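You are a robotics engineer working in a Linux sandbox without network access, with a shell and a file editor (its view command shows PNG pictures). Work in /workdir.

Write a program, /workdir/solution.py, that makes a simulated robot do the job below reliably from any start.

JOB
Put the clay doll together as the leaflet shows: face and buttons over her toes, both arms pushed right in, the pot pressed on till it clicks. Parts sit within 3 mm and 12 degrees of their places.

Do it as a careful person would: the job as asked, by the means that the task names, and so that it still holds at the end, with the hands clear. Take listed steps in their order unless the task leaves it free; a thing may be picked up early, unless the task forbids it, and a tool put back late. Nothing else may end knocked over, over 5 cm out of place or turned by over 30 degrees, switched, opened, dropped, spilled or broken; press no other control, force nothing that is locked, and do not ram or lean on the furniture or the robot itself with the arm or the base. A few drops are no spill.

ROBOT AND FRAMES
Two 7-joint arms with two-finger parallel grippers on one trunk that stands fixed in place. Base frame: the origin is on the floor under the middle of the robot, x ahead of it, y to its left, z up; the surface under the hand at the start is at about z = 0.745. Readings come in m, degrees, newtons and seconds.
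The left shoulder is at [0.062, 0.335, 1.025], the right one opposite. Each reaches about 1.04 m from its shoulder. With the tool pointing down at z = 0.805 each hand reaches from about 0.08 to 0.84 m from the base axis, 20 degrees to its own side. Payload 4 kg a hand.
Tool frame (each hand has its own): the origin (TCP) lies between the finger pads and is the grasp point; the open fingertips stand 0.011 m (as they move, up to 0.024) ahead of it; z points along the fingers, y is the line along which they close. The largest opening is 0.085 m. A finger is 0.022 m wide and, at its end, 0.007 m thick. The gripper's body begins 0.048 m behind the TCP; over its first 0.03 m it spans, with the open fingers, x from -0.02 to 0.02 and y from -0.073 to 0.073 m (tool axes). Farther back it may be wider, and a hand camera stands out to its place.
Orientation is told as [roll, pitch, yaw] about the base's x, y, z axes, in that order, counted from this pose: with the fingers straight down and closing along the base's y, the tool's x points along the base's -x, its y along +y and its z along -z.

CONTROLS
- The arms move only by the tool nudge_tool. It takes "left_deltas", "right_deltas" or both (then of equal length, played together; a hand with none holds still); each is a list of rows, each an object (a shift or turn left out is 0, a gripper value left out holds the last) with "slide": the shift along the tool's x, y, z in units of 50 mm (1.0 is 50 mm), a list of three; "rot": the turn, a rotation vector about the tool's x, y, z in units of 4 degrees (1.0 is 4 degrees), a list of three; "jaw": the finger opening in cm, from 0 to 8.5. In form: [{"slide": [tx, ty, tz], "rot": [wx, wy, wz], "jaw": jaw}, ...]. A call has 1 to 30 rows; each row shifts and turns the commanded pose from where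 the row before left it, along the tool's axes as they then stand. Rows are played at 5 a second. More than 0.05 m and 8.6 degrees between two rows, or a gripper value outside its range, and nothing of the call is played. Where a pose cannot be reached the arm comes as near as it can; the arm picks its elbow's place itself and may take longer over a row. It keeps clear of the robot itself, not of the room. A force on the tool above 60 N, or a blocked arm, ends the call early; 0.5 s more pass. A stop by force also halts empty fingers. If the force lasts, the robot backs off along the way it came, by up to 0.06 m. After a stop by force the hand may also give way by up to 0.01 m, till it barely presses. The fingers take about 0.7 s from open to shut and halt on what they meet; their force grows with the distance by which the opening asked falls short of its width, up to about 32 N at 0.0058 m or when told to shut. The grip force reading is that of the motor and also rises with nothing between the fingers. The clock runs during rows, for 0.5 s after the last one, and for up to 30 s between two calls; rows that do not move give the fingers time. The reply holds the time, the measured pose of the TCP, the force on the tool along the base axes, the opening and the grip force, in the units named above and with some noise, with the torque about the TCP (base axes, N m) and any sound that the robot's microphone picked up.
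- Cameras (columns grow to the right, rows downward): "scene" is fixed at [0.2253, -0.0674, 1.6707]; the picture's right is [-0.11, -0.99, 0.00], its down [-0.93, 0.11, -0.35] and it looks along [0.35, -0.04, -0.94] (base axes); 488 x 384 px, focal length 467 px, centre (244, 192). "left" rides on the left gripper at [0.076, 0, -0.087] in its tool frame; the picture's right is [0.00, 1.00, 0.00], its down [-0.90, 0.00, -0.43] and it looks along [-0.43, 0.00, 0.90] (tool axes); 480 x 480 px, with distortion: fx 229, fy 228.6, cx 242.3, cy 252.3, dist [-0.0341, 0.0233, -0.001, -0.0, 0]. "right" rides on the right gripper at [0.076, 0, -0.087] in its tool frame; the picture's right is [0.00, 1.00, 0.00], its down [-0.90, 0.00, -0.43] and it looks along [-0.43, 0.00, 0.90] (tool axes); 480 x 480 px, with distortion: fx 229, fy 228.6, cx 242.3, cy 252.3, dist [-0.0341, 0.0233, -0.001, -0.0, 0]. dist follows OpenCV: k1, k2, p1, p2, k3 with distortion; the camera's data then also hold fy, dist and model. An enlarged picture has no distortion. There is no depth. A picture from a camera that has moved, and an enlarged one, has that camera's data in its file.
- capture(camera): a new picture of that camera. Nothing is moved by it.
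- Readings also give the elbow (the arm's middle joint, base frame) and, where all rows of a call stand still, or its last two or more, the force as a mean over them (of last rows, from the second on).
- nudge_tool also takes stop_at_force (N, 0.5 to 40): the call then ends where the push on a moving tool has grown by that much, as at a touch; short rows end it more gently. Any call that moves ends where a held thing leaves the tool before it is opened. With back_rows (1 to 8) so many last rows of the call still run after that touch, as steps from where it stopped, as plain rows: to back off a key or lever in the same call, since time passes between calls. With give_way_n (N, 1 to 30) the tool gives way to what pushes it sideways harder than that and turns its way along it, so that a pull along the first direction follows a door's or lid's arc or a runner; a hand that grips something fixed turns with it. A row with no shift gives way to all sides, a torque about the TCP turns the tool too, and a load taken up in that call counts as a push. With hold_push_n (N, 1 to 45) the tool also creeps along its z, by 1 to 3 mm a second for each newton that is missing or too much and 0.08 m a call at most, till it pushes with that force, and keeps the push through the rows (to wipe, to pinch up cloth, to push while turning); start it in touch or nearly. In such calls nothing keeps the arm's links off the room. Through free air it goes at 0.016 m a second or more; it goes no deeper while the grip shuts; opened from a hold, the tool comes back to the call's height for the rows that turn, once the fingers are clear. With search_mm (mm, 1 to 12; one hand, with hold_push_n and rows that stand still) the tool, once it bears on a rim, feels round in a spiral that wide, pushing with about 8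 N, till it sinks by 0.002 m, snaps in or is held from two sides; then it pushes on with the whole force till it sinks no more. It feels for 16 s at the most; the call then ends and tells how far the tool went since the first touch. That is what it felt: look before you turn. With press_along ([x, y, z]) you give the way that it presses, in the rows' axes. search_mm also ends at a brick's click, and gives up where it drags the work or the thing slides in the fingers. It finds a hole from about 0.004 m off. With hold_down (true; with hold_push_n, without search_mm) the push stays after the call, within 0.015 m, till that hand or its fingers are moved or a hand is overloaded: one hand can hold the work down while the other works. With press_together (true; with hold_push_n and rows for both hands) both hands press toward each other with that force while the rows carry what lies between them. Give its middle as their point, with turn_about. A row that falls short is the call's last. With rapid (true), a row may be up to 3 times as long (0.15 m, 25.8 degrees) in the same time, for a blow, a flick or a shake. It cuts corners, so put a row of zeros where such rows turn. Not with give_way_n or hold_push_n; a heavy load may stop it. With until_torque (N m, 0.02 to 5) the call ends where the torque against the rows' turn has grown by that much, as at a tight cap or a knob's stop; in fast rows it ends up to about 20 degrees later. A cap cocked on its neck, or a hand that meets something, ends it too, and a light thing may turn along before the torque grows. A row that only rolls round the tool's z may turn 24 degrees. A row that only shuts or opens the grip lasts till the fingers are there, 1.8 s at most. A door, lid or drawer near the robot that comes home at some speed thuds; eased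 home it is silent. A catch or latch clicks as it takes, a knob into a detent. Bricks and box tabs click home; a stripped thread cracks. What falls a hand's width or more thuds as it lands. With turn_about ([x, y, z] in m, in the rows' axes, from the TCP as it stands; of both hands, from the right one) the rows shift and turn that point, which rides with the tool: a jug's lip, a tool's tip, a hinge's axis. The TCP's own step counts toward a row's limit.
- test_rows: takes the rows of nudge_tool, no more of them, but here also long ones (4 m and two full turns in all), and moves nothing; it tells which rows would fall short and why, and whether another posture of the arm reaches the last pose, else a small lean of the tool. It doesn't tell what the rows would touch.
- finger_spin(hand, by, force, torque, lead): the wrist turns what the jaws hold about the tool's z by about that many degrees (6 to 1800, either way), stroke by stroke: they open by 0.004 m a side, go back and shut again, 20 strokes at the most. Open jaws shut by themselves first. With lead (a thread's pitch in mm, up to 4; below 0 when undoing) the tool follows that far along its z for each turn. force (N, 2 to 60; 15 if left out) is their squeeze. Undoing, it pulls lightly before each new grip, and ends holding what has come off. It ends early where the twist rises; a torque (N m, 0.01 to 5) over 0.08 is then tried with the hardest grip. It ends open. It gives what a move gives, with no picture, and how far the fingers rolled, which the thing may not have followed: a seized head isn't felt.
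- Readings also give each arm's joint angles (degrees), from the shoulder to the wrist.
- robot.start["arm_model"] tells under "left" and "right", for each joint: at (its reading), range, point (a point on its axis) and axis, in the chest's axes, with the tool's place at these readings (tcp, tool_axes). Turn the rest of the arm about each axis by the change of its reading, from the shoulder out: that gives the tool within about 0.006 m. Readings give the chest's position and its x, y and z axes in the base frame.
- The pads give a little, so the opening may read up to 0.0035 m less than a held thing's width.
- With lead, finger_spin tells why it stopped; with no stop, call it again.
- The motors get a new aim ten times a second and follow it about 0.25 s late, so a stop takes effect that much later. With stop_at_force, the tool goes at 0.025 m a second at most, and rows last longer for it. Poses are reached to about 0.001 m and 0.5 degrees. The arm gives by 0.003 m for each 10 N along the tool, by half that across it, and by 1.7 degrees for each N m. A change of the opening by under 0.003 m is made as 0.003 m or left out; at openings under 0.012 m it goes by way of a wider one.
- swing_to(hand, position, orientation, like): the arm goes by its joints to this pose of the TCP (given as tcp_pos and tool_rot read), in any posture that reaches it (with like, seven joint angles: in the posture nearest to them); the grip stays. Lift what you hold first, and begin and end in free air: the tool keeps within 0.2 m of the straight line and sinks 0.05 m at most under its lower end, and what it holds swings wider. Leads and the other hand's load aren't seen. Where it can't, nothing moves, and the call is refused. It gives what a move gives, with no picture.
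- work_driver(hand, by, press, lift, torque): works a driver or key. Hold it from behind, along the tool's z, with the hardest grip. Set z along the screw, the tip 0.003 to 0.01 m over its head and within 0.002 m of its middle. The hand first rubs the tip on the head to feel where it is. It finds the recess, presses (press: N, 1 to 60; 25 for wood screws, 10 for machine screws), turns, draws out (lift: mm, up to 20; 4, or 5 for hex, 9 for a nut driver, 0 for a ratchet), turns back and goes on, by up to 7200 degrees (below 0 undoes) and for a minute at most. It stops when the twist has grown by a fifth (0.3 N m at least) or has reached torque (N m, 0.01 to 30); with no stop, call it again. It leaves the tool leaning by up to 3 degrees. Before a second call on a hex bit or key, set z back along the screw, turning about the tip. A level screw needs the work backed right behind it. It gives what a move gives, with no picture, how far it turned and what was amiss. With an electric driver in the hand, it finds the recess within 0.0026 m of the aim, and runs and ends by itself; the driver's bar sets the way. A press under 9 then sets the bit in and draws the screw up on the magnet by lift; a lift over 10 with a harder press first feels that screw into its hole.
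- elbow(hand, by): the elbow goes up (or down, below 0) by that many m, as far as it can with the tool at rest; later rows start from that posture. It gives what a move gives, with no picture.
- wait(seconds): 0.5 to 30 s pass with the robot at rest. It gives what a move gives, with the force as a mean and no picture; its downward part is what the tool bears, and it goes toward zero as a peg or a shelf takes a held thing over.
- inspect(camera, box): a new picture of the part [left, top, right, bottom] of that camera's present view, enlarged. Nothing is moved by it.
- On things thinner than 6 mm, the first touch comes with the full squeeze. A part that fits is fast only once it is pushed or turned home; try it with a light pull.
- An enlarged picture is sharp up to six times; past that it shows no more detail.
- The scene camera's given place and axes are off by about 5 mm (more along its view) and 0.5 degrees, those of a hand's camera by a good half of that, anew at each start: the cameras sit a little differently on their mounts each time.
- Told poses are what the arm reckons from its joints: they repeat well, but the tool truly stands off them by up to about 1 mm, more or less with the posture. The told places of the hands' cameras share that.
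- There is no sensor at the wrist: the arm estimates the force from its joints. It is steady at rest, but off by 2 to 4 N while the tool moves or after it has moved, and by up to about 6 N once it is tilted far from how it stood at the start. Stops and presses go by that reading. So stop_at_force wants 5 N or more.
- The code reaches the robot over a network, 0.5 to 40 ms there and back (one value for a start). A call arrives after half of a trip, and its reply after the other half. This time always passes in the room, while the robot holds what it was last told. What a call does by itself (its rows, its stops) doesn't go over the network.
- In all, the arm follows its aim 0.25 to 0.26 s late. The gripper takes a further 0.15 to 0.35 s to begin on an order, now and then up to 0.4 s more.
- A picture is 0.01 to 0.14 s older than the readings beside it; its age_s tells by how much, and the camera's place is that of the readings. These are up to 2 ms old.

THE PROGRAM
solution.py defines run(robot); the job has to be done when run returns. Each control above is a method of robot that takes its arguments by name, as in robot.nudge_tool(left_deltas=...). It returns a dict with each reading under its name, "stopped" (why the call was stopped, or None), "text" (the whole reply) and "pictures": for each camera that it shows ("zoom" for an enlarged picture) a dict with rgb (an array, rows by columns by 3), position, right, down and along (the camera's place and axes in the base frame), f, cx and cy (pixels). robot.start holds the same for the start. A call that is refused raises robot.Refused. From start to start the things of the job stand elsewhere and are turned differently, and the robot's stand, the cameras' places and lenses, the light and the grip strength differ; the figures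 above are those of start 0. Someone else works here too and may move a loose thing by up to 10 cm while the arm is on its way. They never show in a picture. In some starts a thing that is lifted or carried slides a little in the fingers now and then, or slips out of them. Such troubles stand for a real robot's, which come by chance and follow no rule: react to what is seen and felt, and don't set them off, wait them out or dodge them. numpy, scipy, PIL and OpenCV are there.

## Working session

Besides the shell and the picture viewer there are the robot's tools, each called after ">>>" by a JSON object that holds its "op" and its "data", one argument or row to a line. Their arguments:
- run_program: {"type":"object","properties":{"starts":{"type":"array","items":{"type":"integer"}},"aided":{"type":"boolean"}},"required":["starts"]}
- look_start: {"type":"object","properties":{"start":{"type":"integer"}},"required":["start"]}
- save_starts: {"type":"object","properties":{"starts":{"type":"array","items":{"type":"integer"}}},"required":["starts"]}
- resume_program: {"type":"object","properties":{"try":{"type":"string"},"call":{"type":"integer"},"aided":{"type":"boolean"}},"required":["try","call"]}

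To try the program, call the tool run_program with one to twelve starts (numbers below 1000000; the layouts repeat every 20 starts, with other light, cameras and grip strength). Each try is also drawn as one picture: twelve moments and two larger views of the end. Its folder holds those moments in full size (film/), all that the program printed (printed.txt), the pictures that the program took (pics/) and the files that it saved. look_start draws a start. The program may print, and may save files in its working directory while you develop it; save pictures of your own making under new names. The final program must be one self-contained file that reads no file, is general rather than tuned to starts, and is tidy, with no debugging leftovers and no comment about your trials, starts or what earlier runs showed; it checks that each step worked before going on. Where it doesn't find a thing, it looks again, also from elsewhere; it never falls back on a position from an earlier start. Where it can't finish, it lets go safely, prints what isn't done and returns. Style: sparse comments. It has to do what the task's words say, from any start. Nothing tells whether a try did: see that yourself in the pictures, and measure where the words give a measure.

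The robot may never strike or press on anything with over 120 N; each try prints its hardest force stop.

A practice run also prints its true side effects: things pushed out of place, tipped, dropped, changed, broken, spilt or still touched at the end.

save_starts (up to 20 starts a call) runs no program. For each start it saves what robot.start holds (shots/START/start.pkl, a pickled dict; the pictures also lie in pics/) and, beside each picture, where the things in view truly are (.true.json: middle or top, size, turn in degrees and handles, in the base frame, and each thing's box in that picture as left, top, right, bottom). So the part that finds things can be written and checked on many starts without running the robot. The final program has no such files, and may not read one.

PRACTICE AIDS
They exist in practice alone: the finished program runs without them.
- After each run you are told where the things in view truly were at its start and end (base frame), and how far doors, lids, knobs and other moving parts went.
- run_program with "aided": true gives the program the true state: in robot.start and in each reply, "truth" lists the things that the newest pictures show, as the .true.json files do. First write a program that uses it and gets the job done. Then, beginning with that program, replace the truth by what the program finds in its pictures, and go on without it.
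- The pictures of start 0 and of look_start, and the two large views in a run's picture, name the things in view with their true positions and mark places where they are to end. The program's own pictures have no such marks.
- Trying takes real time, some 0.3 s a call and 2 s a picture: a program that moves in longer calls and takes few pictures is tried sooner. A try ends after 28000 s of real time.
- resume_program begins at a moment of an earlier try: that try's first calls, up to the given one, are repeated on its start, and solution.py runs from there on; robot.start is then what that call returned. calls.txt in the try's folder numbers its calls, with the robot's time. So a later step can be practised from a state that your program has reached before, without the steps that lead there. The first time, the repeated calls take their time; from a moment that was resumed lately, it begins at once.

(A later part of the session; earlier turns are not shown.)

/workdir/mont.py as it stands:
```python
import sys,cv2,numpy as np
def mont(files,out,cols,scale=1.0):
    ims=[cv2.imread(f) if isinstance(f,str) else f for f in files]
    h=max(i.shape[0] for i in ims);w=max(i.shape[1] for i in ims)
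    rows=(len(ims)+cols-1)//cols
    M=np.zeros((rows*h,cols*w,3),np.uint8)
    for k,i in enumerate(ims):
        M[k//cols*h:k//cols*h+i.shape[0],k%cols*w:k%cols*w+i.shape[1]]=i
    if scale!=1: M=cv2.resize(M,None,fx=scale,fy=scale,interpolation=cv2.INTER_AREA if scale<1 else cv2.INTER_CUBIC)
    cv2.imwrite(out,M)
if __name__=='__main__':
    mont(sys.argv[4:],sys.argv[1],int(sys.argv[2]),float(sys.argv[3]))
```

>>> {"op": "run_program", "data": {
  "starts": [14],
  "aided": true
}}

```text
start 14: the program ran to its end; ended at 64 s after 44 calls; force stops 0; side effects: none; picture: runs/004_start14/film.png
truly, at the start (base frame, m): doll skirt middle [0.678, 0.19, 0.788], turned -90.0 degrees; doll belt middle [0.573, 0.27, 0.767], turned -90.0 degrees; doll bodice middle [0.678, 0.27, 0.779], turned -90.0 degrees; doll necklace middle [0.573, 0.19, 0.766], turned -90.0 degrees; doll head middle [0.63, -0.04, 0.772], turned 161.0 degrees; head pad middle [0.573, -0.14, 0.766], turned -90.0 degrees; raised arm middle [0.678, -0.114, 0.83], turned -90.0 degrees; lowered arm middle [0.67, -0.153, 0.789], turned -90.0 degrees; doll pot middle [0.747, 0.022, 0.767], turned 97.0 degrees; doll plinth middle [0.628, 0.065, 0.835], turned -90.0 degrees; doll board middle [0.628, 0.065, 0.778], turned -90.0 degrees
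truly, at the end (base frame, m): doll skirt middle [0.678, 0.19, 0.788], turned -90.0 degrees; doll belt middle [0.573, 0.27, 0.767], turned -90.0 degrees; doll bodice middle [0.678, 0.27, 0.779], turned -90.0 degrees; doll necklace middle [0.573, 0.19, 0.766], turned -90.0 degrees; doll head middle [0.63, -0.04, 0.772], turned 161.0 degrees; head pad middle [0.573, -0.14, 0.766], turned -90.0 degrees; raised arm middle [0.678, -0.114, 0.83], turned -90.0 degrees; lowered arm middle [0.67, -0.153, 0.789], turned -90.0 degrees; doll pot middle [0.747, 0.022, 0.767], turned 97.0 degrees; doll plinth middle [0.628, 0.065, 0.835], turned -90.0 degrees; doll board middle [0.628, 0.065, 0.778], turned -90.0 degrees; doll leaflet middle [0.888, 0.023, 0.878], turned -87.0 degrees
ove [ 0.5  -0.12  0.88] err [-0.1 -0.3 -0.8] [-0.1  0.   0. ] None [-0.1, 0.4, 2.6] []
time: 23.4
left_tcp_pos: [0.491, 0.2179, 1.0082]
left_tool_rot: [-14.2, -53.6, -62.6]
left_wrist_force: [0.6, -1.3, -0.1]
left_mean force: [0.54, -1.2, -0.19]
left_moment: [0.08, 0.12, -0.23]
left_opening: 0.0852
left_grasp_force: 0.1
left_joint angles: [-22.7, 111.0, -171.0, 107.7, 83.2, 117.3, 175.3]
left_elbow: [0.416, 0.498, 0.8749]
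right_tcp_pos: [0.4998, -0.1203, 0.8795]
right_tool_rot: [0.0, 0.0, 0.0]
right_wrist_force: [0.3, 0.4, 1.9]
right_mean force: [0.38, 0.38, 1.81]
right_moment: [-0.14, 0.06, -0.07]
right_opening: 0.0852
right_grasp_force: 0.0
right_joint angles: [0.5, 40.8, -41.5, 91.4, 30.2, 59.4, 129.2]
right_elbow: [0.3318, -0.335, 1.346]
chest position: [-0.0002, 0.0, 1.0248]
chest axes: [[1.0, 0.0, 0.0], [0.0, 1.0, 0.0], [0.0, 0.0, 1.0]]
right move [ 0.4998 -0.1203  0.8795] err [0. 0. 0.] [0. 0. 0.] None [0.2, 0.4, 1.8] []
right move [ 0.4998 -0.1203  0.8795] err [-0.1 -1.1  0.2] [-0.09  0.11 -9.7 ] None [-0.7, 0.8, -0.6] []
time: 31.6
left_tcp_pos: [0.491, 0.218, 1.0082]
left_tool_rot: [-14.2, -53.6, -62.6]
left_wrist_force: [0.5, -1.1, -0.2]
left_mean force: [0.56, -1.17, -0.23]
left_moment: [0.04, 0.13, -0.22]
left_opening: 0.0852
left_grasp_force: 0.0
left_joint angles: [-22.7, 111.0, -171.0, 107.7, 83.2, 117.3, 175.3]
left_elbow: [0.416, 0.498, 0.8749]
right_tcp_pos: [0.4996, -0.1213, 0.8799]
right_tool_rot: [0.1, 0.2, 80.3]
right_wrist_force: [-0.4, 0.7, -0.8]
right_mean force: [-0.59, 0.68, -0.7]
right_moment: [-0.02, -0.08, 0.15]
right_opening: 0.03
right_grasp_force: 0.0
right_joint angles: [-7.0, 88.8, -117.3, 91.0, 88.0, 117.4, 175.5]
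right_elbow: [0.476, -0.3962, 1.0398]
chest position: [-0.0002, 0.0, 1.0248]
chest axes: [[1.0, 0.0, 0.0], [0.0, 1.0, 0.0], [0.0, 0.0, 1.0]]
right move [ 0.4996 -0.1213  0.8799] err [0. 0. 0.] [0. 0. 0.] None [-0.5, 0.7, -0.7] []
right move [0.628 0.025 0.93 ] err [-127.4 -144.5  -49. ] [-0.09  0.11 -9.8 ] None [-0.2, -0.6, -1.3] []
right move [0.628 0.054 0.93 ] err [ -93.7 -117.6  -32.3] [-0.26 -0.25 -6.4 ] None [-0.3, 0.4, -0.2] []
[{'name': 'doll plinth', 'centre': [0.628, 0.065, 0.835], 'size': [0.08, 0.08, 0.16], 'yaw': -90.0, 'tilt': 0, 'foot_top_z': [0.755, 0.915]}, {'name': 'doll board', 'centre': [0.628, 0.065, 0.778], 'size': [0.54, 0.25, 0.067], 'yaw': -90.0, 'tilt': 0, 'foot_top_z': [0.745, 0.812]}]
right move [0.628 0.025 0.93 ] err [-86.5 -76.4 -28.1] [ 0.08 -0.44 -0.9 ] None [0.4, 0.2, 0.1] []
```

```bash
cd /workdir/runs/004*; cut -c1-900 printed.txt | head -36; F=($(ls pics/*.png | tail -n +4)); python3 ../../mont.py /tmp/a.png 4 1 ${F[@]:0:12}
```

```text
1.2 [0.4551, 0.2979, 0.9997] [0.0, 0.0, 0.0] [0.2, -0.2, 0.1] 0.0852 None
3.0 [0.4547, 0.2972, 1.046] [0.0, -0.1, -0.1] [0.2, -0.4, -1.0] 0.0852 None
3.8 [0.4543, 0.2981, 0.9998] [0.0, 0.1, 0.0] [-0.5, 0.4, -0.6] 0.0852 None
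5.5 [0.4552, 0.2984, 1.0454] [0.0, -0.1, 0.0] [-0.3, -0.2, -0.8] 0.0852 None
6.2 [0.4545, 0.2973, 1.0003] [0.0, 0.1, -0.1] [-1.0, 0.5, 0.2] 0.0852 None
7.9 [0.4546, 0.298, 1.0449] [0.0, -0.1, 0.0] [-0.1, -0.6, -0.1] 0.0852 None
8.9 [0.4547, 0.2978, 1.045] [0.0, 0.0, -0.1] [-0.6, -0.4, -0.4] 0.0852 None
10.0 [0.4547, 0.2978, 1.045] [0.0, 0.0, -0.1] [-0.4, -0.3, -0.4] 0.0852 None
12.5 [0.4547, 0.2978, 1.045] [0.0, 0.0, -0.1] [-0.5, -0.4, -0.1] 0.0852 None
13.2 [0.4547, 0.2978, 1.045] [0.0, 0.0, -0.1] [-0.4, -0.4, -0.3] 0.0852 None
13.9 [0.4547, 0.2978, 1.045] [0.0, 0.0, -0.1] [-0.6, -0.4, -0.3] 0.0852 None
14.6 [0.4547, 0.2978, 1.045] [0.0, 0.0, -0.1] [-0.4, -0.5, -0.2] 0.0852 None
15.3 [0.4542, 0.2975, 1.0448] [0.0, 0.0, -0.1] [-0.4, -0.3, 0.0] 0.0852 None
16.8 [0.4536, 0.2975, 1.0452] [0.0, 0.0, -0.1] [-0.8, -0.3, -0.2] 0.0852 None
{'stopped': None, 'text': "left hand would fall short: row 3 (row 3: the arm would meet the robot's body; short by 0.266 m and 0.0 degrees; another posture of the arm reaches the last pose)", 'left hand would fall short': "row 3 (row 3: the arm would meet the robot's body; short by 0.266 m and 0.0 degrees; another posture of the arm reaches the last pose)", 'truth': [{'name': 'doll skirt', 'centre': [0.678, 0.19, 0.788], 'size': [0.057, 0.057, 0.05], 'yaw': -90.0, 'tilt': 0, 'foot_top_z': [0.763, 0.813]}, {'name': 'doll belt', 'centre': [0.573, 0.27, 0.767], 'size': [0.029, 0.029, 0.008], 'yaw': -90.0, 'tilt': 0, 'foot_top_z': [0.763, 0.771]}, {'name': 'doll bodice', 'centre': [0.678, 0.27, 0.779], 'size': [0.034, 0.024, 0.032], 'yaw': -90.0, 'tilt': 0, 'foot_top_z': [0.763, 0.795]}, {'name': 'doll necklace', 'centre': [0.573, 0.19, 0.766], 'size': [0.022, 0.022, 0.007], 'yaw': -90.0, 't
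left hand would fall short: row 1 (row 1: joint 6, 7 at its end (1 is at the shoulder); short by 0.001 m and 22.0 degrees; another posture of the arm reaches the last pose)
left move [0.5 0.2 1. ] err [-8.8 17.8  7.9] [ 9.31  9.75 15.04] None [0.5, -1.1, -0.2] []
right move [ 0.5  -0.12  0.88] err [-0.1 -0.3 -0.8] [-0.1  0.   0. ] None [-0.1, 0.4, 2.6] []
time: 23.4
left_tcp_pos: [0.491, 0.2179, 1.0082]
left_tool_rot: [-14.2, -53.6, -62.6]
left_wrist_force: [0.6, -1.3, -0.1]
left_mean force: [0.54, -1.2, -0.19]
left_moment: [0.08, 0.12, -0.23]
left_opening: 0.0852
left_grasp_force: 0.1
left_joint angles: [-22.7, 111.0, -171.0, 107.7, 83.2, 117.3, 175.3]
left_elbow: [0.416, 0.498, 0.8749]
right_tcp_pos: [0.4998, -0.1203, 0.8795]
right_tool_rot: [0.0, 0.0, 0.0]
right_wrist_force: [0.3, 0.4, 1.9]
right_mean force: [0.38, 0.38, 1.81]
right_moment: [-0.14, 0.06, -0.07]
right_opening: 0.0852
right_grasp_force: 0.0
right_joint angles: [0.5, 40.8, -41.5, 91.4, 30.2, 59.4, 129.2]
```

View /tmp/a.png

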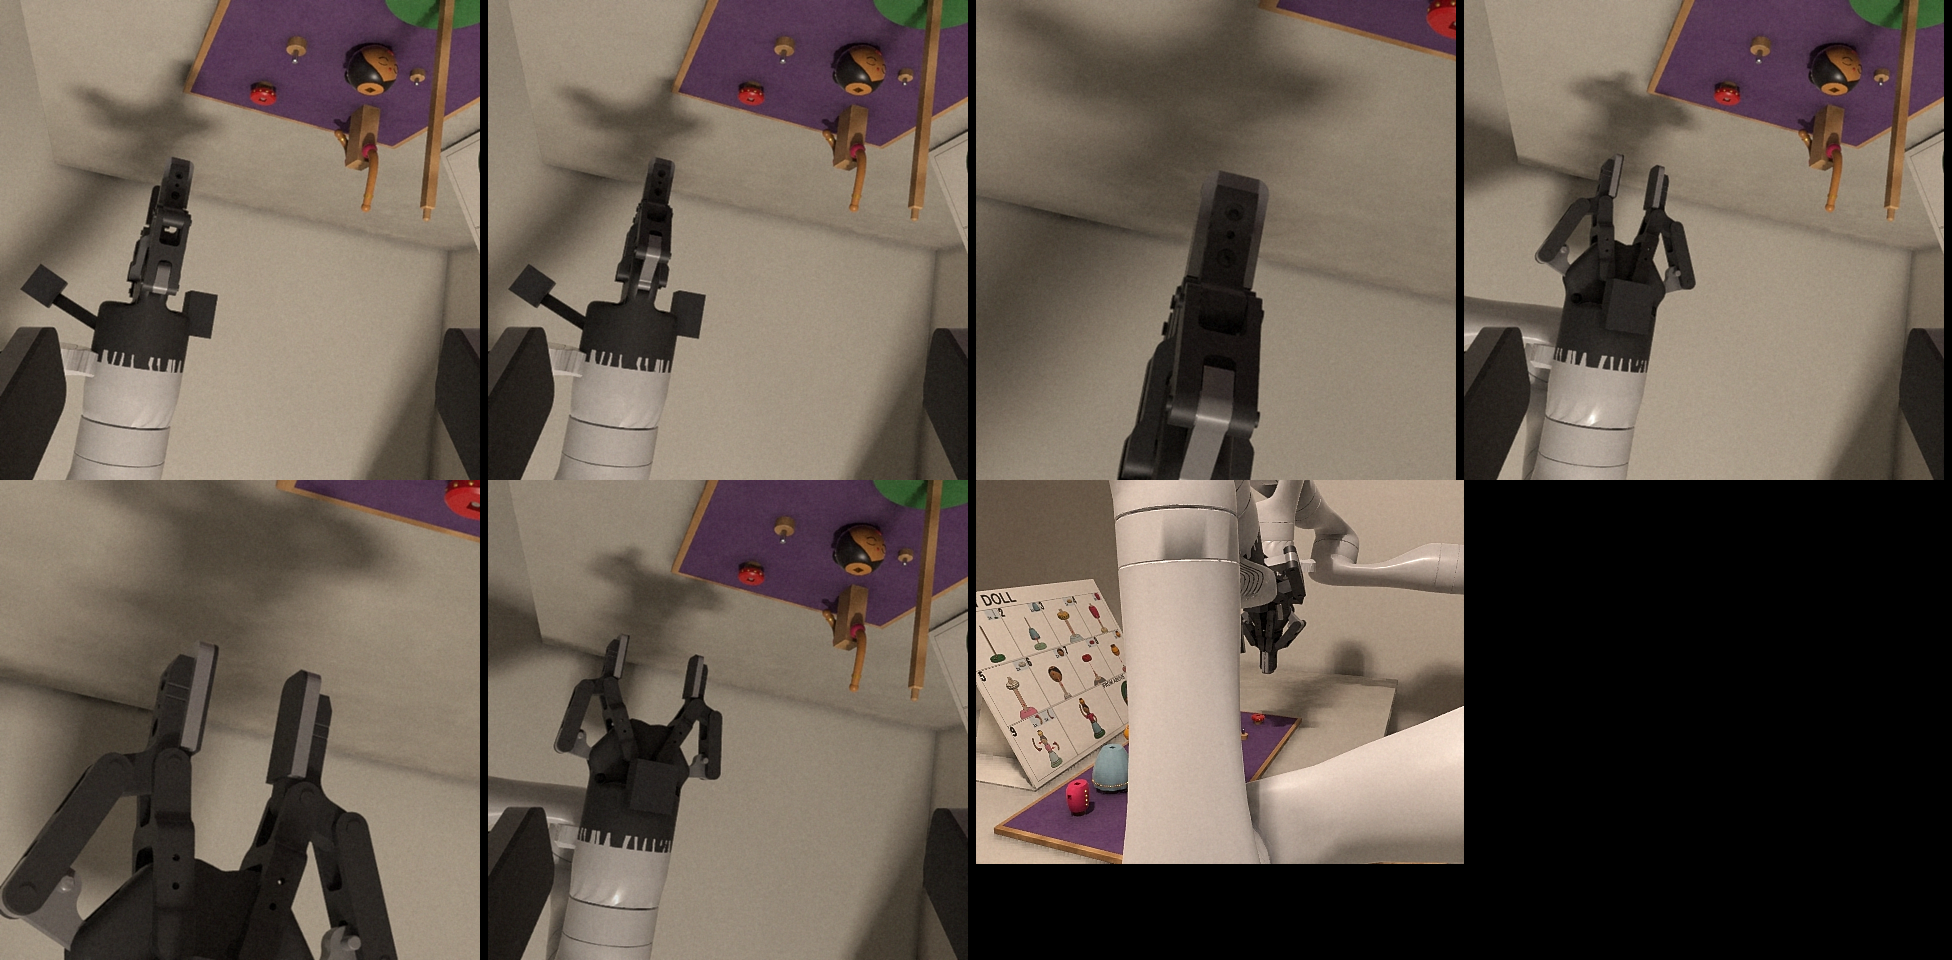

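```bash
cd /workdir
mkdir -p src; cat > src/a_head.py <<'E'
"""Assembles the clay doll: skirt, belt, bodice, necklace, head, pad, pot, then both arms."""
import cv2
import numpy as np
from scipy import ndimage
from scipy.optimize import least_squares
from scipy.spatial.transform import Rotation

MM = 1e-3
EX, EY, EZ = np.eye(3)
TOOL_DOWN = np.diag([-1.0, 1.0, -1.0])
HANDS = ("left", "right")


class Trouble(Exception):
    """A step did not work; it may be tried again."""


# ---------------------------------------------------------------- poses

def unit(v):
    v = np.asarray(v, float)
    return v / np.maximum(np.linalg.norm(v, axis=-1, keepdims=True), 1e-12)


def pose(p=(0, 0, 0), R=None):
    T = np.eye(4)
    T[:3, 3] = p
    if R is not None:
        T[:3, :3] = R
    return T


def turn(axis, degrees):
    return Rotation.from_rotvec(unit(axis) * np.radians(degrees)).as_matrix()


def inv(T):
    return pose(-T[:3, :3].T @ T[:3, 3], T[:3, :3].T)


def apply(T, points):
    return np.asarray(points, float) @ T[:3, :3].T + T[:3, 3]


def shifted(T, by):
    return pose(T[:3, 3] + by, T[:3, :3])


def rotvec(R):
    return Rotation.from_matrix(R).as_rotvec()


def twist(x):
    return pose(x[:3], Rotation.from_rotvec(x[3:]).as_matrix())


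def gap(A, B):
    """Distance (m) and angle (degrees) between two poses."""
    return np.linalg.norm(A[:3, 3] - B[:3, 3]), np.degrees(np.linalg.norm(rotvec(A[:3, :3].T @ B[:3, :3])))


def between(A, B, step, degrees):
    """Evenly spaced poses on the straight way from A (left out) to B."""
    d, a = gap(A, B)
    n = int(max(1, np.ceil(d / step), np.ceil(a / degrees)))
    w = rotvec(A[:3, :3].T @ B[:3, :3])
    return [pose(A[:3, 3] + (B[:3, 3] - A[:3, 3]) * k / n, A[:3, :3] @ Rotation.from_rotvec(w * k / n).as_matrix())
            for k in range(1, n + 1)]


def aim(azimuth, tilt, flipped=False):
    """Tool axes for fingers that lean from straight down toward an azimuth; flipped puts the camera on top."""
    R = turn(EZ, azimuth) @ turn(EY, -tilt) @ TOOL_DOWN
    return R @ turn(EZ, 180) if flipped else R

E
cat > src/b_kin.py <<'E'

# ---------------------------------------------------------------- kinematics

class Chain:
    """One arm's kinematics, for many postures (radians) at a time."""

    def __init__(self, model, chest):
        self.home = np.radians(model["at"])
        self.low, self.high = np.radians(model["range"]).T
        self.points = apply(chest, model["point"])
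        self.axes = unit(np.array(model["axis"]) @ chest[:3, :3].T)
        self.tool = chest @ pose(model["tcp"], Rotation.from_matrix(np.array(model["tool_axes"]).T).as_matrix())
        self.skew = np.cross(np.eye(3)[None], self.axes[:, None])
        self.side = np.sign(self.points[0, 1])

    def forward(self, q):
        """Tool axes, tool place, and each joint's place and axis."""
        d = (np.atleast_2d(q) - self.home)[:, :, None, None]
        steps = np.eye(3) + np.sin(d) * self.skew + (1 - np.cos(d)) * (self.skew @ self.skew)
        R, p = np.tile(np.eye(3), (len(d), 1, 1)), np.zeros((len(d), 3))
        points, axes = [], []
        for j in range(7):
            points.append(R @ self.points[j] + p)
            axes.append(R @ self.axes[j])
            R = R @ steps[:, j]
            p = points[-1] - R @ self.points[j]
        return R @ self.tool[:3, :3], R @ self.tool[:3, 3] + p, np.stack(points, 1), np.stack(axes, 1)

    def solve(self, T, seeds, rounds=30):
        """Postures near the seeds that reach T, and which of them truly do."""
        q = np.array(np.atleast_2d(seeds), float)
        for _ in range(rounds):
            R, p, points, axes = self.forward(q)
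            miss = np.hstack([T[:3, 3] - p, 0.3 * rotvec(T[:3, :3] @ R.transpose(0, 2, 1))])
            reached = np.linalg.norm(miss, axis=1) < 3e-4
            if reached.all():
                break
            Jt = np.concatenate([np.cross(axes, p[:, None] - points), 0.3 * axes], 2)
            dq = (Jt @ np.linalg.solve(Jt.transpose(0, 2, 1) @ Jt + 2e-4 * np.eye(6), miss[..., None]))[..., 0]
            dq *= np.minimum(1, 0.5 / (np.abs(dq).max(1, keepdims=True) + 1e-9))
            q = np.clip(q + dq, self.low, self.high)
        return q, reached

    def margin(self, q):
        return np.degrees(np.minimum(q - self.low, self.high - q))

    def strain(self, q):
        """Low for postures with the elbow up and all joints far from their ends."""
        elbow = self.forward(q)[2][:, 3]
        return ((np.maximum(0, 40 - self.margin(np.atleast_2d(q))) ** 2).sum(1) / 400
                + 40 * np.maximum(0, self.points[1, 2] + 0.3 - elbow[:, 2]) ** 2
                + 60 * np.maximum(0, 0.3 - self.side * elbow[:, 1]) ** 2)

    def postures(self, T, near):
        """Postures that reach T, the best first."""
        rng = np.random.default_rng(0)
        seeds = self.home + rng.uniform(-1, 1, (40, 7)) * np.radians([70, 30, 80, 25, 150, 60, 0])
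        seeds[:, 6] = rng.uniform(-2.6, 2.6, len(seeds))
        seeds[::4, 5] *= -1
        seeds[0] = near
        q, reached = self.solve(T, np.clip(seeds, self.low, self.high))
        q = q[reached & (self.margin(q).min(1) > 6) & (q[:, 1] * self.home[1] > 0)]
        return q[np.argsort(self.strain(q) + 0.08 * np.abs(q - near).sum(1))] if len(q) else q

E
cat > exp_base.py <<'E'
import pickle
class Bot:
    def __init__(s,robot):
        s.r=robot; s.last=robot.start
        am=robot.start.get('arm_model') or pickle.load(open('/workdir/shots/0/start.pkl','rb'))['arm_model']
        chest=pose(s.last['chest position'],np.array(s.last['chest axes']).T)
        s.ch={h:Chain(am[h],chest) for h in HANDS}
        s.cmd={h:s.T(h) for h in HANDS}
    def T(s,h): return pose(s.last[h+'_tcp_pos'],Rotation.from_euler('xyz',s.last[h+'_tool_rot'],degrees=True).as_matrix()@TOOL_DOWN)
    def q(s,h): return np.radians(s.last[h+'_joint angles'])
    def rep(s,h,what,T):
        M=s.T(h);r=s.last
        extra={k:v for k,v in r.items() if not k.startswith(('left_','right_','chest','left joints','right joints')) and k not in('text','time','truth','pictures','stopped')}
        print(f"{r['time']:.0f}",h[0],what,np.round(T[:3,3],4),'err',np.round((M[:3,3]-T[:3,3])*1000,1),f'{gap(M,T)[1]:.1f}','F',r[h+'_wrist_force'],'jaw',r[h+'_opening'],r[h+'_grasp_force'],r['stopped'] or '',extra or '')
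    def move(s,h,T,step=.04,jaw=None,hold=0,**kw):
        A=s.cmd[h];rows=[]
        for B in between(A,T,step,8):
            D=inv(A)@B;A=B
            rows.append({'slide':(D[:3,3]/.05).tolist(),'rot':(np.degrees(rotvec(D[:3,:3]))/4).tolist()})
        if jaw is not None: rows[0]['jaw']=jaw*100
        rows+=[{'slide':[0,0,0]}]*hold
        for k in range(0,len(rows),30):
            s.last=s.r.nudge_tool(**{h+'_deltas':rows[k:k+30]},**kw)
            if s.last['stopped']: break
        s.cmd[h]=s.T(h) if s.last['stopped'] or 'hold_push_n' in kw else T
        s.rep(h,'move',T)
    def by(s,h,d,**kw): s.move(h,shifted(s.cmd[h],np.array(d)*MM),**kw)
    def jaw(s,h,w): s.move(h,s.cmd[h],jaw=w,hold=2)
    def fine(s,h,T):
        for k in range(4):
            e=T[:3,3]-s.T(h)[:3,3]
            if np.abs(e).max()<.0003: break
            s.by(h,e/MM*.8,hold=2)
    def swing(s,h,T):
        q=s.ch[h].postures(T,s.q(h))[0]
        s.last=s.r.swing_to(hand=h,position=T[:3,3].tolist(),orientation=Rotation.from_matrix(T[:3,:3]@TOOL_DOWN).as_euler('xyz',degrees=True).tolist(),like=np.degrees(q).tolist())
        s.cmd[h]=T;s.rep(h,'swing',T);print('   ',np.round(np.degrees(q)),s.last[h+'_joint angles'])
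    def zoom(s,h,target,size):
        d=apply(inv(s.T(h)),target)-np.array([.076,0,-.087])
        c=np.array([[0,1,0],[-.902,0,-.431],[-.431,0,.902]])@d
        u=242.3+229*c[0]/c[2];v=252.3+229*c[1]/c[2];w=max(40,229*size/2/c[2])
        u=np.clip(u,w,480-w);v=np.clip(v,w,480-w)
        return s.r.inspect(camera=h,box=[int(u-w),int(v-w),int(u+w),int(v+w)])
    def truth(s,r,*names):
        for t in r['truth']:
            if any(n in t['name'] for n in names): print('   T',t['name'],t['centre'],t.get('yaw'),t.get('tilt'))
def at(p,R,off=(0,0,0)): return pose(np.array(p)-R@np.array(off)*MM,R)
E
cat > exp.py <<'E'
def run(robot):
    b=Bot(robot)
    O=np.array([t['centre'] for t in robot.start['truth'] if 'plinth' in t['name']][0]);O[2]=.755
    P=lambda x,y,z:O+np.array([x,y,z])*MM
    b.swing('right',at(P(-40,-30,230),aim(30,55)))
    R=aim(-90,47)
    b.swing('left',at(P(50,125,200),R))
    z=14
    for name,x,y,h,gz,off,w in [('skirt',50,125,50,20,12,.075),('belt',-55,205,8,4,20,.045),('bodice',50,205,32,20,15,.045),('necklace',-55,125,7,3.5,20,.04)]:
        off=(7 if h<10 else 0,0,off)
        b.move('left',at(P(x,y,200),R,off),jaw=w)
        T=at(P(x,y,8+gz),R,off)
        b.move('left',shifted(T,[0,0,.02]));b.move('left',T,step=.005);b.fine('left',T)
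        b.jaw('left',0)
        b.by('left',[0,0,15],step=.004)
        b.move('left',at(P(x,y,170+gz),R,off))
        T=at(P(0,0,163+gz),R,off)
        b.move('left',T);b.fine('left',T)
        b.truth(b.zoom('left',P(0,0,165+h/2),.08),name,'plinth');b.zoom('right',P(0,0,165+h/2),.08)
        b.move('left',at(P(0,0,140+gz),R,off),step=.002,stop_at_force=8)
        if not b.last['stopped']:
            b.move('left',at(P(0,0,z+gz-3),R,off),step=.005,stop_at_force=8)
        b.truth(b.zoom('right',P(0,0,z+h/2),.15),name,'plinth')
        b.jaw('left',w)
        b.by('left',[0,60,60])
        b.truth(b.zoom('left',P(0,0,z+h/2),.08),name,'plinth')
        z+=h
    b.move('left',at(P(0,0,130),aim(-90,60)))
    b.zoom('left',P(0,17,95),.03)
    b.move('left',at(P(0,50,155),aim(-90,60),(0,0,24)));b.jaw('left',0)
    b.move('left',at(P(0,10,148),aim(-90,60),(0,0,24)))
    b.move('left',at(P(0,2,148),aim(-90,60),(0,0,24)),step=.001,stop_at_force=12)
    b.truth(b.zoom('right',P(0,0,100),.2),'plinth','board')
    b.by('left',[0,30,0],step=.003)
E
cat src/a_head.py src/b_kin.py exp_base.py exp.py > solution.py
cat > last.sh <<'E'
#!/bin/bash
# last.sh [first pic] [count] [scale]: montage of the newest run's pictures
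d=$(ls -d /workdir/runs/*|tail -1); F=($(ls $d/pics/*.png | tail -n +4)); echo $d ${#F[@]} pics
python3 /workdir/mont.py /tmp/a.png ${4:-4} ${3:-0.7} ${F[@]:${1:-0}:${2:-16}}
E
chmod +x last.sh
```

```text
(no output)
```

>>> {"op": "run_program", "data": {
  "starts": [14],
  "aided": true
}}

```text
start 14: the program ran to its end; ended at 119 s after 86 calls; force stops 0; side effects: none; picture: runs/005_start14/film.png
truly, at the start (base frame, m): doll skirt middle [0.678, 0.19, 0.788], turned -90.0 degrees; doll belt middle [0.573, 0.27, 0.767], turned -90.0 degrees; doll bodice middle [0.678, 0.27, 0.779], turned -90.0 degrees; doll necklace middle [0.573, 0.19, 0.766], turned -90.0 degrees; doll head middle [0.63, -0.04, 0.772], turned 161.0 degrees; head pad middle [0.573, -0.14, 0.766], turned -90.0 degrees; raised arm middle [0.678, -0.114, 0.83], turned -90.0 degrees; lowered arm middle [0.67, -0.153, 0.789], turned -90.0 degrees; doll pot middle [0.747, 0.022, 0.767], turned 97.0 degrees; doll plinth middle [0.628, 0.065, 0.835], turned -90.0 degrees; doll board middle [0.628, 0.065, 0.778], turned -90.0 degrees
truly, at the end (base frame, m): doll skirt middle [0.628, 0.066, 0.794], turned -89.0 degrees; doll belt middle [0.628, 0.065, 0.823], turned -92.0 degrees; doll bodice middle [0.628, 0.066, 0.843], turned -90.0 degrees; doll necklace middle [0.628, 0.066, 0.862], turned -90.0 degrees; doll head middle [0.63, -0.04, 0.772], turned 161.0 degrees; head pad middle [0.573, -0.14, 0.766], turned -90.0 degrees; raised arm middle [0.678, -0.114, 0.83], turned -90.0 degrees; lowered arm middle [0.67, -0.153, 0.789], turned -90.0 degrees; doll pot middle [0.747, 0.022, 0.767], turned 97.0 degrees; doll plinth middle [0.628, 0.066,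 0.835], turned -89.0 degrees; doll board middle [0.628, 0.065, 0.778], turned -90.0 degrees; doll leaflet middle [0.888, 0.023, 0.878], turned -87.0 degrees; orange t-shirt middle [0.771, 0.504, 0.777], its own corners (two of the hem, then the upper outer ends) [[0.692, 0.5, 0.746], [0.764, 0.508, 0.746], [0.82, 0.406, 0.746], [0.716, 0.581, 0.746]], the middle of its top edge [0.855, 0.482, 0.75], 20% lying open
[0.573  0.1999 0.9738] err [-0.1  0.6  0.1] 0.2 F [0.7, -0.7, -0.4] jaw 0.0408 0.0  
88 l move [0.573  0.1999 0.8053] err [ 0.8  0.5 -0.4] 0.2 F [0.7, -0.4, -0.1] jaw 0.0408 0.1  
89 l move [0.573  0.1999 0.7853] err [ 0.7  0.6 -0.2] 0.2 F [0.4, -0.2, 1.8] jaw 0.0408 0.0  
90 l move [0.5724 0.1993 0.7854] err [0.6 1.1 0.1] 0.2 F [0.8, -0.2, 1.0] jaw 0.0408 0.1  
91 l move [0.5724 0.1989 0.7852] err [0.5 1.4 0.2] 0.2 F [1.0, -0.2, 1.2] jaw 0.0408 0.1  
92 l move [0.5725 0.1985 0.7851] err [0.7 1.  0.4] 0.2 F [0.6, -0.4, 1.1] jaw 0.0408 0.0  
94 l move [0.5724 0.1988 0.7849] err [0.8 0.7 0.6] 0.2 F [0.4, -0.3, 1.1] jaw 0.0408 0.0  
95 l move [0.5724 0.1988 0.7849] err [0.8 0.7 0.7] 0.2 F [0.3, -0.3, 1.3] jaw 0.022 28.5  
96 l move [0.5724 0.1988 0.7999] err [0.5 1.5 0. ] 0.2 F [0.5, -0.4, 0.1] jaw 0.022 28.9  
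98 l move [0.573  0.1999 0.9473] err [0.  1.3 0.3] 0.3 F [1.3, -2.0, 0.4] jaw 0.022 28.9  
99 l move [0.628  0.0749 0.9403] err [1.  0.8 0.5] 0.2 F [-0.2, -0.2, 0.7] jaw 0.022 29.0  
100 l move [0.6272 0.0742 0.9398] err [0.3 0.6 0.1] 0.2 F [-0.9, -1.1, 1.5] jaw 0.022 28.9  
101 l move [0.6276 0.0742 0.9401] err [ 0.4  0.7 -0. ] 0.2 F [-1.3, -1.8, 1.3] jaw 0.022 28.5  
   T doll necklace [0.627, 0.066, 0.921] -90.0 0
   T doll plinth [0.628, 0.066, 0.835] -89.0 0
104 l move [0.628  0.0749 0.9173] err [ 0.4  0.3 -0.1] 0.2 F [0.2, -0.4, 0.7] jaw 0.022 29.2  
106 l move [0.628  0.0749 0.8783] err [0.7 0.2 3.1] 0.0 F [0.6, -0.9, 4.6] jaw 0.022 28.8  
   T doll necklace [0.628, 0.066, 0.862] -90.0 0
   T doll plinth [0.628, 0.066, 0.835] -89.0 0
108 l move [0.628  0.0749 0.8783] err [0.7 0.2 3.2] 0.2 F [1.0, -1.2, 0.3] jaw 0.0404 0.1  
110 l move [0.628  0.1349 0.9383] err [-0.2  1.   0.3] 0.1 F [1.1, 0.4, 0.9] jaw 0.0404 0.0  
   T doll necklace [0.628, 0.066, 0.862] -90.0 0
   T doll plinth [0.628, 0.066, 0.835] -89.0 0
111 l move [0.628 0.065 0.885] err [1.  1.2 0.6] 0.1 F [0.2, 0.5, 1.1] jaw 0.0404 0.0  
112 l move [0.628  0.1358 0.922 ] err [-0.5  0.7  0.3] 0.1 F [0.4, -1.3, 1.6] jaw 0.0404 0.0  
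113 l move [0.628  0.1358 0.922 ] err [-0.3  0.8  0.5] 0.1 F [0.4, -0.9, 1.2] jaw 0.0 19.9  
114 l move [0.628  0.0958 0.915 ] err [-0.7  0.4 -0.3] 0.1 F [0.0, -0.1, 1.3] jaw 0.0 20.1  
116 l move [0.628  0.0878 0.915 ] err [ 0.1  1.2 -0.2] 0.1 F [2.0, 0.2, 1.4] jaw 0.0 19.2  
   T doll plinth [0.628, 0.063, 0.836] -89.0 2
   T doll board [0.628, 0.065, 0.778] -90.0 0
119 l move [0.628  0.1178 0.915 ] err [-0.5  0.6 -0.1] 0.1 F [0.2, -0.6, 0.8] jaw 0.0 20.2
```

```bash
cd /workdir; ./last.sh 0 18 0.65 6; head -38 runs/005*/printed.txt | cut -c1-250
```

```text
/workdir/runs/005_start14 18 pics
6 r swing [0.588 0.035 0.985] err [-0.3  0.3  0. ] 0.3 F [0.3, 1.2, -1.4] jaw 0.0852 0.1  
    [ -3.  44. -64. 112. 120.  45.  76.] [-2.6, 42.8, -62.4, 111.9, 120.2, 43.0, 74.7]
18 l swing [0.678 0.19  0.955] err [0.2 0.6 0.1] 0.4 F [0.1, -1.4, 1.1] jaw 0.0852 0.0  
    [-17.  54. -21.  59. -32.  75. -76.] [-16.0, 53.8, -18.6, 59.2, -33.3, 75.3, -74.7]
19 l move [0.678  0.1988 0.9632] err [ 0.2 -0.5  0. ] 0.2 F [-0.5, -1.1, -0.3] jaw 0.0751 0.0  
20 l move [0.678  0.1988 0.8112] err [ 0.4 -0.1  0.8] 0.1 F [0.6, 0.0, 0.3] jaw 0.0751 0.0  
22 l move [0.678  0.1988 0.7912] err [-0.2  0.2 -0.2] 0.1 F [0.0, 0.3, -0.6] jaw 0.0751 0.0  
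24 l move [0.678  0.1988 0.7912] err [-0.1  0.3  0.1] 0.2 F [0.1, 0.3, -0.2] jaw 0.056 29.1  
25 l move [0.678  0.1988 0.8062] err [-0.5  0.1  0.4] 0.1 F [0.0, -1.4, -1.5] jaw 0.056 28.6  
27 l move [0.678  0.1988 0.9532] err [-0.2  0.3 -0.1] 0.1 F [0.0, -1.2, 0.2] jaw 0.056 28.7  
28 l move [0.628  0.0738 0.9462] err [-0.1  0.2  0.1] 0.3 F [0.2, -0.1, -0.5] jaw 0.056 28.7  
   T doll skirt [0.627, 0.065, 0.943] -90.0 0
   T doll plinth [0.628, 0.065, 0.835] -90.0 0
31 l move [0.628  0.0738 0.9232] err [0.4 1.  0.5] 0.2 F [0.6, -0.2, 0.6] jaw 0.0532 28.8  
32 l move [0.628  0.0738 0.7942] err [  0.7   1.1 128.9] 0.2 F [0.7, -0.4, 0.3] jaw 0.0532 28.4 stopped in row 3 (left hand): the force on the tool changed by as much as was asked; the commanded pose now lies on the row's line, as far along as the to
   T doll skirt [0.627, 0.061, 0.916] -88.0 4
   T doll plinth [0.628, 0.064, 0.836] -88.0 1
34 l move [0.6287 0.0749 0.9231] err [-0.9 -0.6  0.5] 0.0 F [0.9, -0.8, 0.6] jaw 0.0757 0.1  
35 l move [0.6287 0.1349 0.9831] err [-0.8 -0.5  0.6] 0.1 F [0.7, -0.3, 1.9] jaw 0.0757 0.1  
   T doll skirt [0.628, 0.066, 0.794] -88.0 0
   T doll plinth [0.628, 0.066, 0.835] -89.0 0
36 l move [0.573  0.2799 0.9738] err [-1.5  0.4  0.1] 0.5 F [-0.8, -0.6, 1.1] jaw 0.0449 0.0  
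38 l move [0.573  0.2799 0.8058] err [ 0.1 -0.9 -0.8] 0.3 F [1.7, -0.4, 0.4] jaw 0.0449 0.0  
39 l move [0.573  0.2799 0.7858] err [-0.2 -0.5 -0.2] 0.2 F [0.5, -0.4, 0.5] jaw 0.0449 0.0  
40 l move [0.5732 0.2802 0.7859] err [-0.6 -0.8 -0.5] 0.2 F [0.3, -0.3, 0.5] jaw 0.0449 0.0  
41 l move [0.5735 0.2806 0.7862] err [-0.2 -1.  -0.5] 0.2 F [0.4, -0.5, -0.4] jaw 0.0449 0.0  
42 l move [0.5732 0.2808 0.7862] err [ 0.1 -1.2 -0.4] 0.2 F [0.4, -0.4, -0.5] jaw 0.0449 0.0  
44 l move [0.573  0.281  0.7862] err [-0.2 -0.6 -0.4] 0.2 F [0.4, -0.4, -0.1] jaw 0.0449 0.0  
45 l move [0.573  0.281  0.7862] err [-0.2 -0.5 -0.4] 0.2 F [0.3, -0.4, -0.1] jaw 0.0289 29.0  
46 l move [0.573  0.281  0.8012] err [-0.3 -0.4 -0.1] 0.1 F [0.1, -0.1, 0.4] jaw 0.0289 29.0  
48 l move [0.573  0.2799 0.9478] err [ 0.   0.1 -0.6] 0.2 F [0.4, -0.2, 1.4] jaw 0.0289 28.5  
51 l move [0.628  0.0749 0.9408] err [-0.1  1.2  0.2] 0.2 F [1.4, -1.6, 0.7] jaw 0.0289 28.8  
53 l move [0.6281 0.0739 0.9406] err [-0.4 -0.1  0.5] 0.2 F [0.9, -1.2, 0.9] jaw 0.0289 28.8  
54 l move [0.6283 0.0747 0.9403] err [-0.3  0.4  0.7] 0.2 F [0.7, -0.6, 0.9] jaw 0.0289 28.9  
   T doll belt [0.627, 0.065, 0.922] -90.0 0
   T doll plinth [0.628, 0.066, 0.835] -89.0 0
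56 l move [0.628  0.0749 0.9178] err [ 0.2  0.3 12.8] 0.2 F [1.5, 0.1, 1.0] jaw 0.0289 28.9 stopped in row 9 (left hand): the force on the tool changed by as much as was asked; the commanded pose now lies on the row's line, as far along as the tool g
   T doll belt [0.628, 0.065, 0.912] -90.0 0
```

View /tmp/a.png

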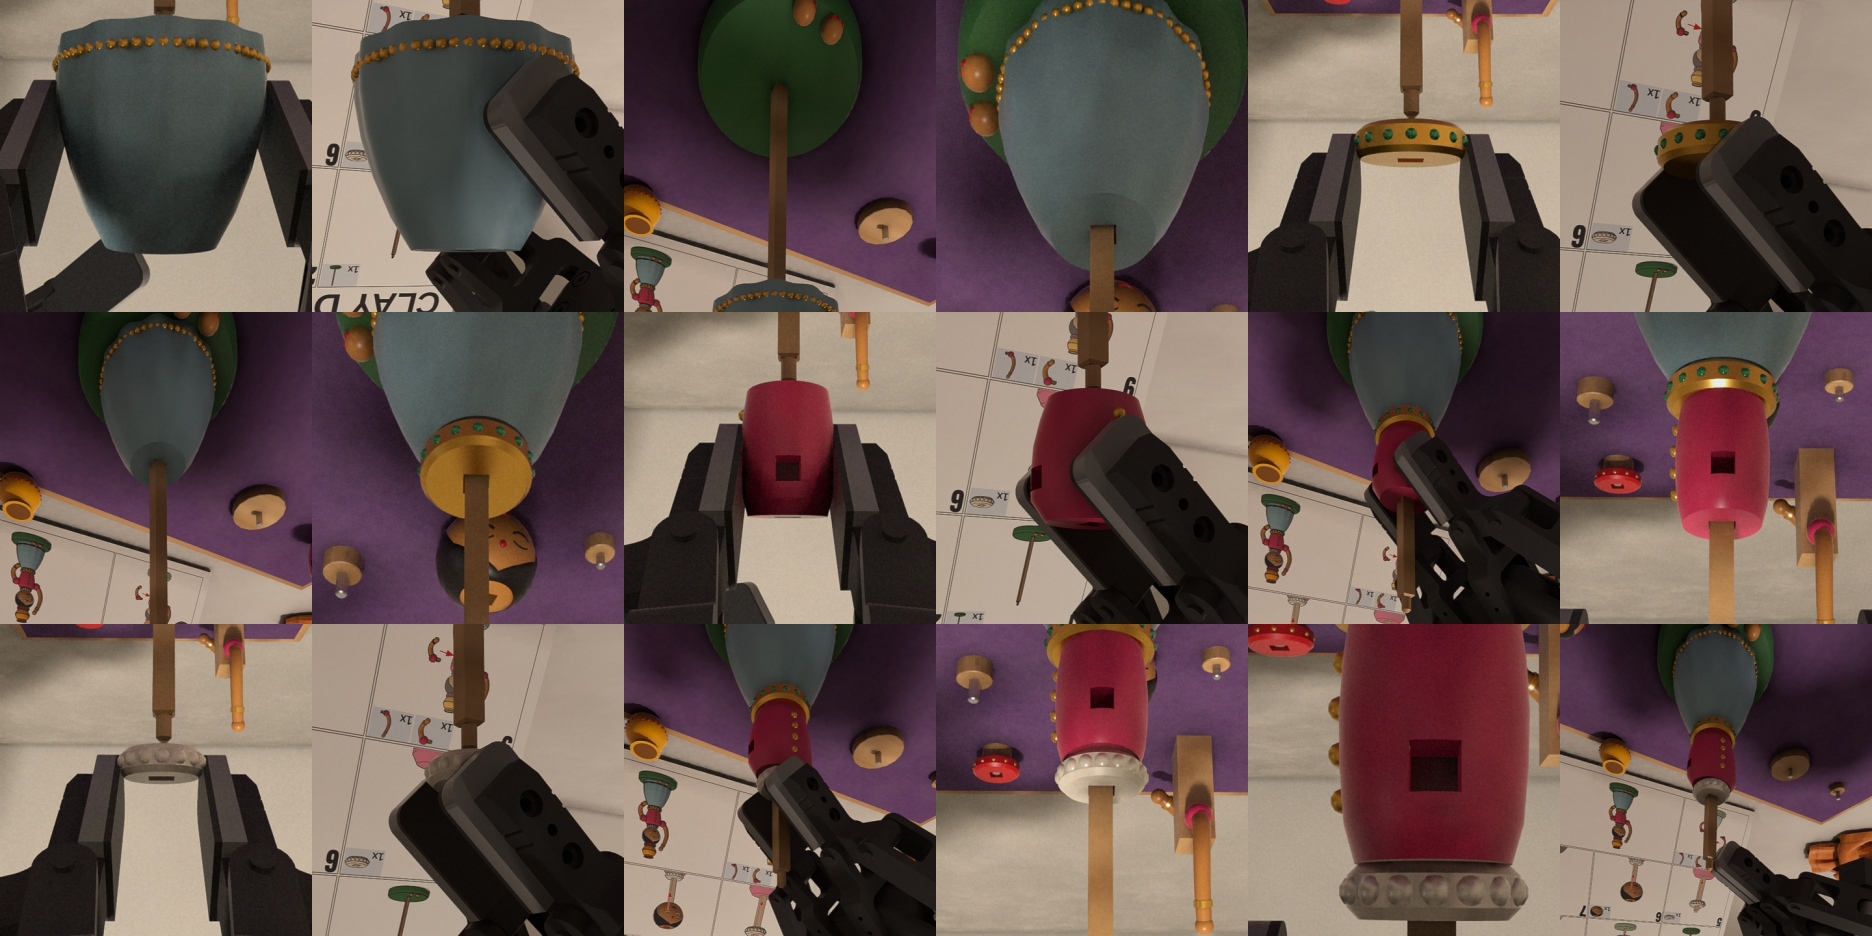

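```bash
cd /workdir
cat > exp.py <<'E'
def run(robot):
    b=Bot(robot)
    O=np.array([.628,.0655,.755])
    P=lambda x,y,z:O+np.array([x,y,z])*MM
    b.move('left',at(P(0,70,240),aim(-90,55)),jaw=.085)
    hc=np.array([.63,-.04,.772])-turn(EZ,161)@[0,.005,0]
    def thread(name,R,gz,z,off):
        T=at(P(0,0,163+gz),R,off)
        b.move('right',T);b.fine('right',T)
        b.truth(b.zoom('left',P(0,0,165),.05),name,'plinth');b.zoom('right',P(0,0,165),.08)
        for dx,dy in [(0,0),(.6,0),(0,.6),(-.6,0),(0,-.6),(.6,.6),(-.6,.6),(-.6,-.6),(.6,-.6)]:
            b.move('right',at(P(dx,dy,157+gz),R,off),step=.002)
            b.move('right',at(P(dx,dy,151+gz),R,off),step=.001,hold=2)
            if b.T('right')[2,3]-b.cmd['right'][2,3]<.0012: break
        b.move('right',at(P(dx,dy,z-1+gz),R,off),step=.004,stop_at_force=8)
        b.jaw('right',.05);b.by('right',[0,0,60])
        b.truth(b.zoom('left',P(0,0,150),.08),name,'plinth')
    R=aim(-109,0);off=(0,0,10)
    b.swing('right',at(hc+[0,0,.22],R,off));b.jaw('right',.06)
    b.move('right',at(hc,R,off),step=.02);b.jaw('right',0);b.by('right',[0,0,200])
    R=aim(0,0)
    b.swing('right',at(P(0,-50,260),R,off))
    thread('doll head',R,17,111,off)
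    off=(0,0,20.5)
    b.move('right',at(P(-55,-205,200),R,off));b.move('right',at(P(-55,-205,11.5),R,off),step=.02);b.jaw('right',0);b.by('right',[0,0,200])
    thread('pad',R,3.5,145,off)
    off=(0,0,17)
    b.move('right',at([.747,.022,.97],R,off));b.move('right',at([.747,.022,.766],R,off),step=.02);b.jaw('right',0);b.by('right',[0,0,240])
    b.move('right',at(P(0,0,240),aim(-90,-50),off))
    b.zoom('left',P(0,0,240),.03)
    T=at(P(0,0,163+11),R,off)
    b.move('right',T);b.fine('right',T)
    b.truth(b.zoom('left',P(0,0,165),.05),'pot','plinth');b.zoom('right',P(0,0,165),.08)
    for k in range(22):
        b.by('right',[0,0,-1],hold=2)
        if b.last['right_wrist_force'][2]>35: break
    b.truth(b.zoom('left',P(0,0,165),.05),'pot','plinth')
    b.by('right',[0,0,b.last['right_wrist_force'][2]*.3])
    b.jaw('right',.05);b.by('right',[0,0,60])
    b.truth(b.zoom('left',P(0,0,150),.08),'pot','plinth')
E
cat src/a_head.py src/b_kin.py exp_base.py exp.py > solution.py; python3 - <<'E'
import pickle
am=pickle.load(open('/workdir/shots/0/start.pkl','rb'))['arm_model']
s=open('/workdir/exp_base.py').read().replace("pickle.load(open('/workdir/shots/0/start.pkl','rb'))['arm_model']","AM")
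open('/workdir/exp_base.py','w').write('AM='+repr(am)+'\n'+s)
E
cat src/a_head.py src/b_kin.py exp_base.py exp.py > solution.py
```

```text
(no output)
```

>>> {"op": "resume_program", "data": {
  "try": "005_start14",
  "call": 86,
  "aided": true
}}

```text
start 14: the program crashed; ended at 133 s after 6 calls; force stops 0; side effects: dl head is still touched; picture: runs/006_start14/film.png
truly, at the start (base frame, m): doll skirt middle [0.678, 0.19, 0.788], turned -90.0 degrees; doll belt middle [0.573, 0.27, 0.767], turned -90.0 degrees; doll bodice middle [0.678, 0.27, 0.779], turned -90.0 degrees; doll necklace middle [0.573, 0.19, 0.766], turned -90.0 degrees; doll head middle [0.63, -0.04, 0.772], turned 161.0 degrees; head pad middle [0.573, -0.14, 0.766], turned -90.0 degrees; raised arm middle [0.678, -0.114, 0.83], turned -90.0 degrees; lowered arm middle [0.67, -0.153, 0.789], turned -90.0 degrees; doll pot middle [0.747, 0.022, 0.767], turned 97.0 degrees; doll plinth middle [0.628, 0.065, 0.835], turned -90.0 degrees; doll board middle [0.628, 0.065, 0.778], turned -90.0 degrees
truly, at the end (base frame, m): doll skirt middle [0.628, 0.066, 0.794], turned -89.0 degrees; doll belt middle [0.628, 0.065, 0.823], turned -92.0 degrees; doll bodice middle [0.628, 0.066, 0.843], turned -90.0 degrees; doll necklace middle [0.628, 0.066, 0.862], turned -90.0 degrees; doll head middle [0.63, -0.039, 0.973], turned 161.0 degrees; head pad middle [0.573, -0.14, 0.766], turned -90.0 degrees; raised arm middle [0.678, -0.114, 0.83], turned -90.0 degrees; lowered arm middle [0.67, -0.153, 0.789], turned -90.0 degrees; doll pot middle [0.747, 0.022, 0.767], turned 97.0 degrees; doll plinth middle [0.628, 0.066, 0.835], turned -89.0 degrees;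 doll board middle [0.628, 0.065, 0.778], turned -90.0 degrees; doll leaflet middle [0.888, 0.023, 0.878], turned -87.0 degrees
120 l move [0.628  0.1355 0.995 ] err [ 0.1 -0.7  0.3] 0.5 F [1.0, -1.0, 1.0] jaw 0.0852 0.1  
125 r swing [ 0.6316 -0.0353  1.002 ] err [ 0.2 -0.3  0.3] 0.1 F [-0.5, 0.8, 0.3] jaw 0.0852 0.0  
    [ 20.  54. -30.  33.  24.  96.  35.] [19.2, 54.3, -31.8, 32.9, 25.4, 96.5, 35.1]
127 r move [ 0.6316 -0.0353  1.002 ] err [ 0.3 -0.2  0.3] 0.1 F [-0.5, 0.8, 0.5] jaw 0.0605 0.0  
130 r move [ 0.6316 -0.0353  0.782 ] err [-0.6  0.4  0.1] 0.2 F [-0.2, -0.6, 0.3] jaw 0.0605 0.0  
132 r move [ 0.6316 -0.0353  0.782 ] err [-0.  -0.2 -0.3] 0.1 F [0.1, 0.5, -0.3] jaw 0.0372 29.1  
133 r move [ 0.6316 -0.0353  0.982 ] err [-0.4 -0.   0.5] 0.1 F [0.3, -0.7, -1.5] jaw 0.0372 28.7  
Traceback (most recent call last):
  File "solution.py", line 209, in run
    b.swing('right',at(P(0,-50,260),R,off))
    ~~~~~~~^^^^^^^^^^^^^^^^^^^^^^^^^^^^^^^^
  File "solution.py", line 175, in swing
    q=s.ch[h].postures(T,s.q(h))[0]
      ~~~~~~~~~~~~~~~~~~~~~~~~~~^^^
IndexError: index 0 is out of bounds for axis 0 with size 0
```

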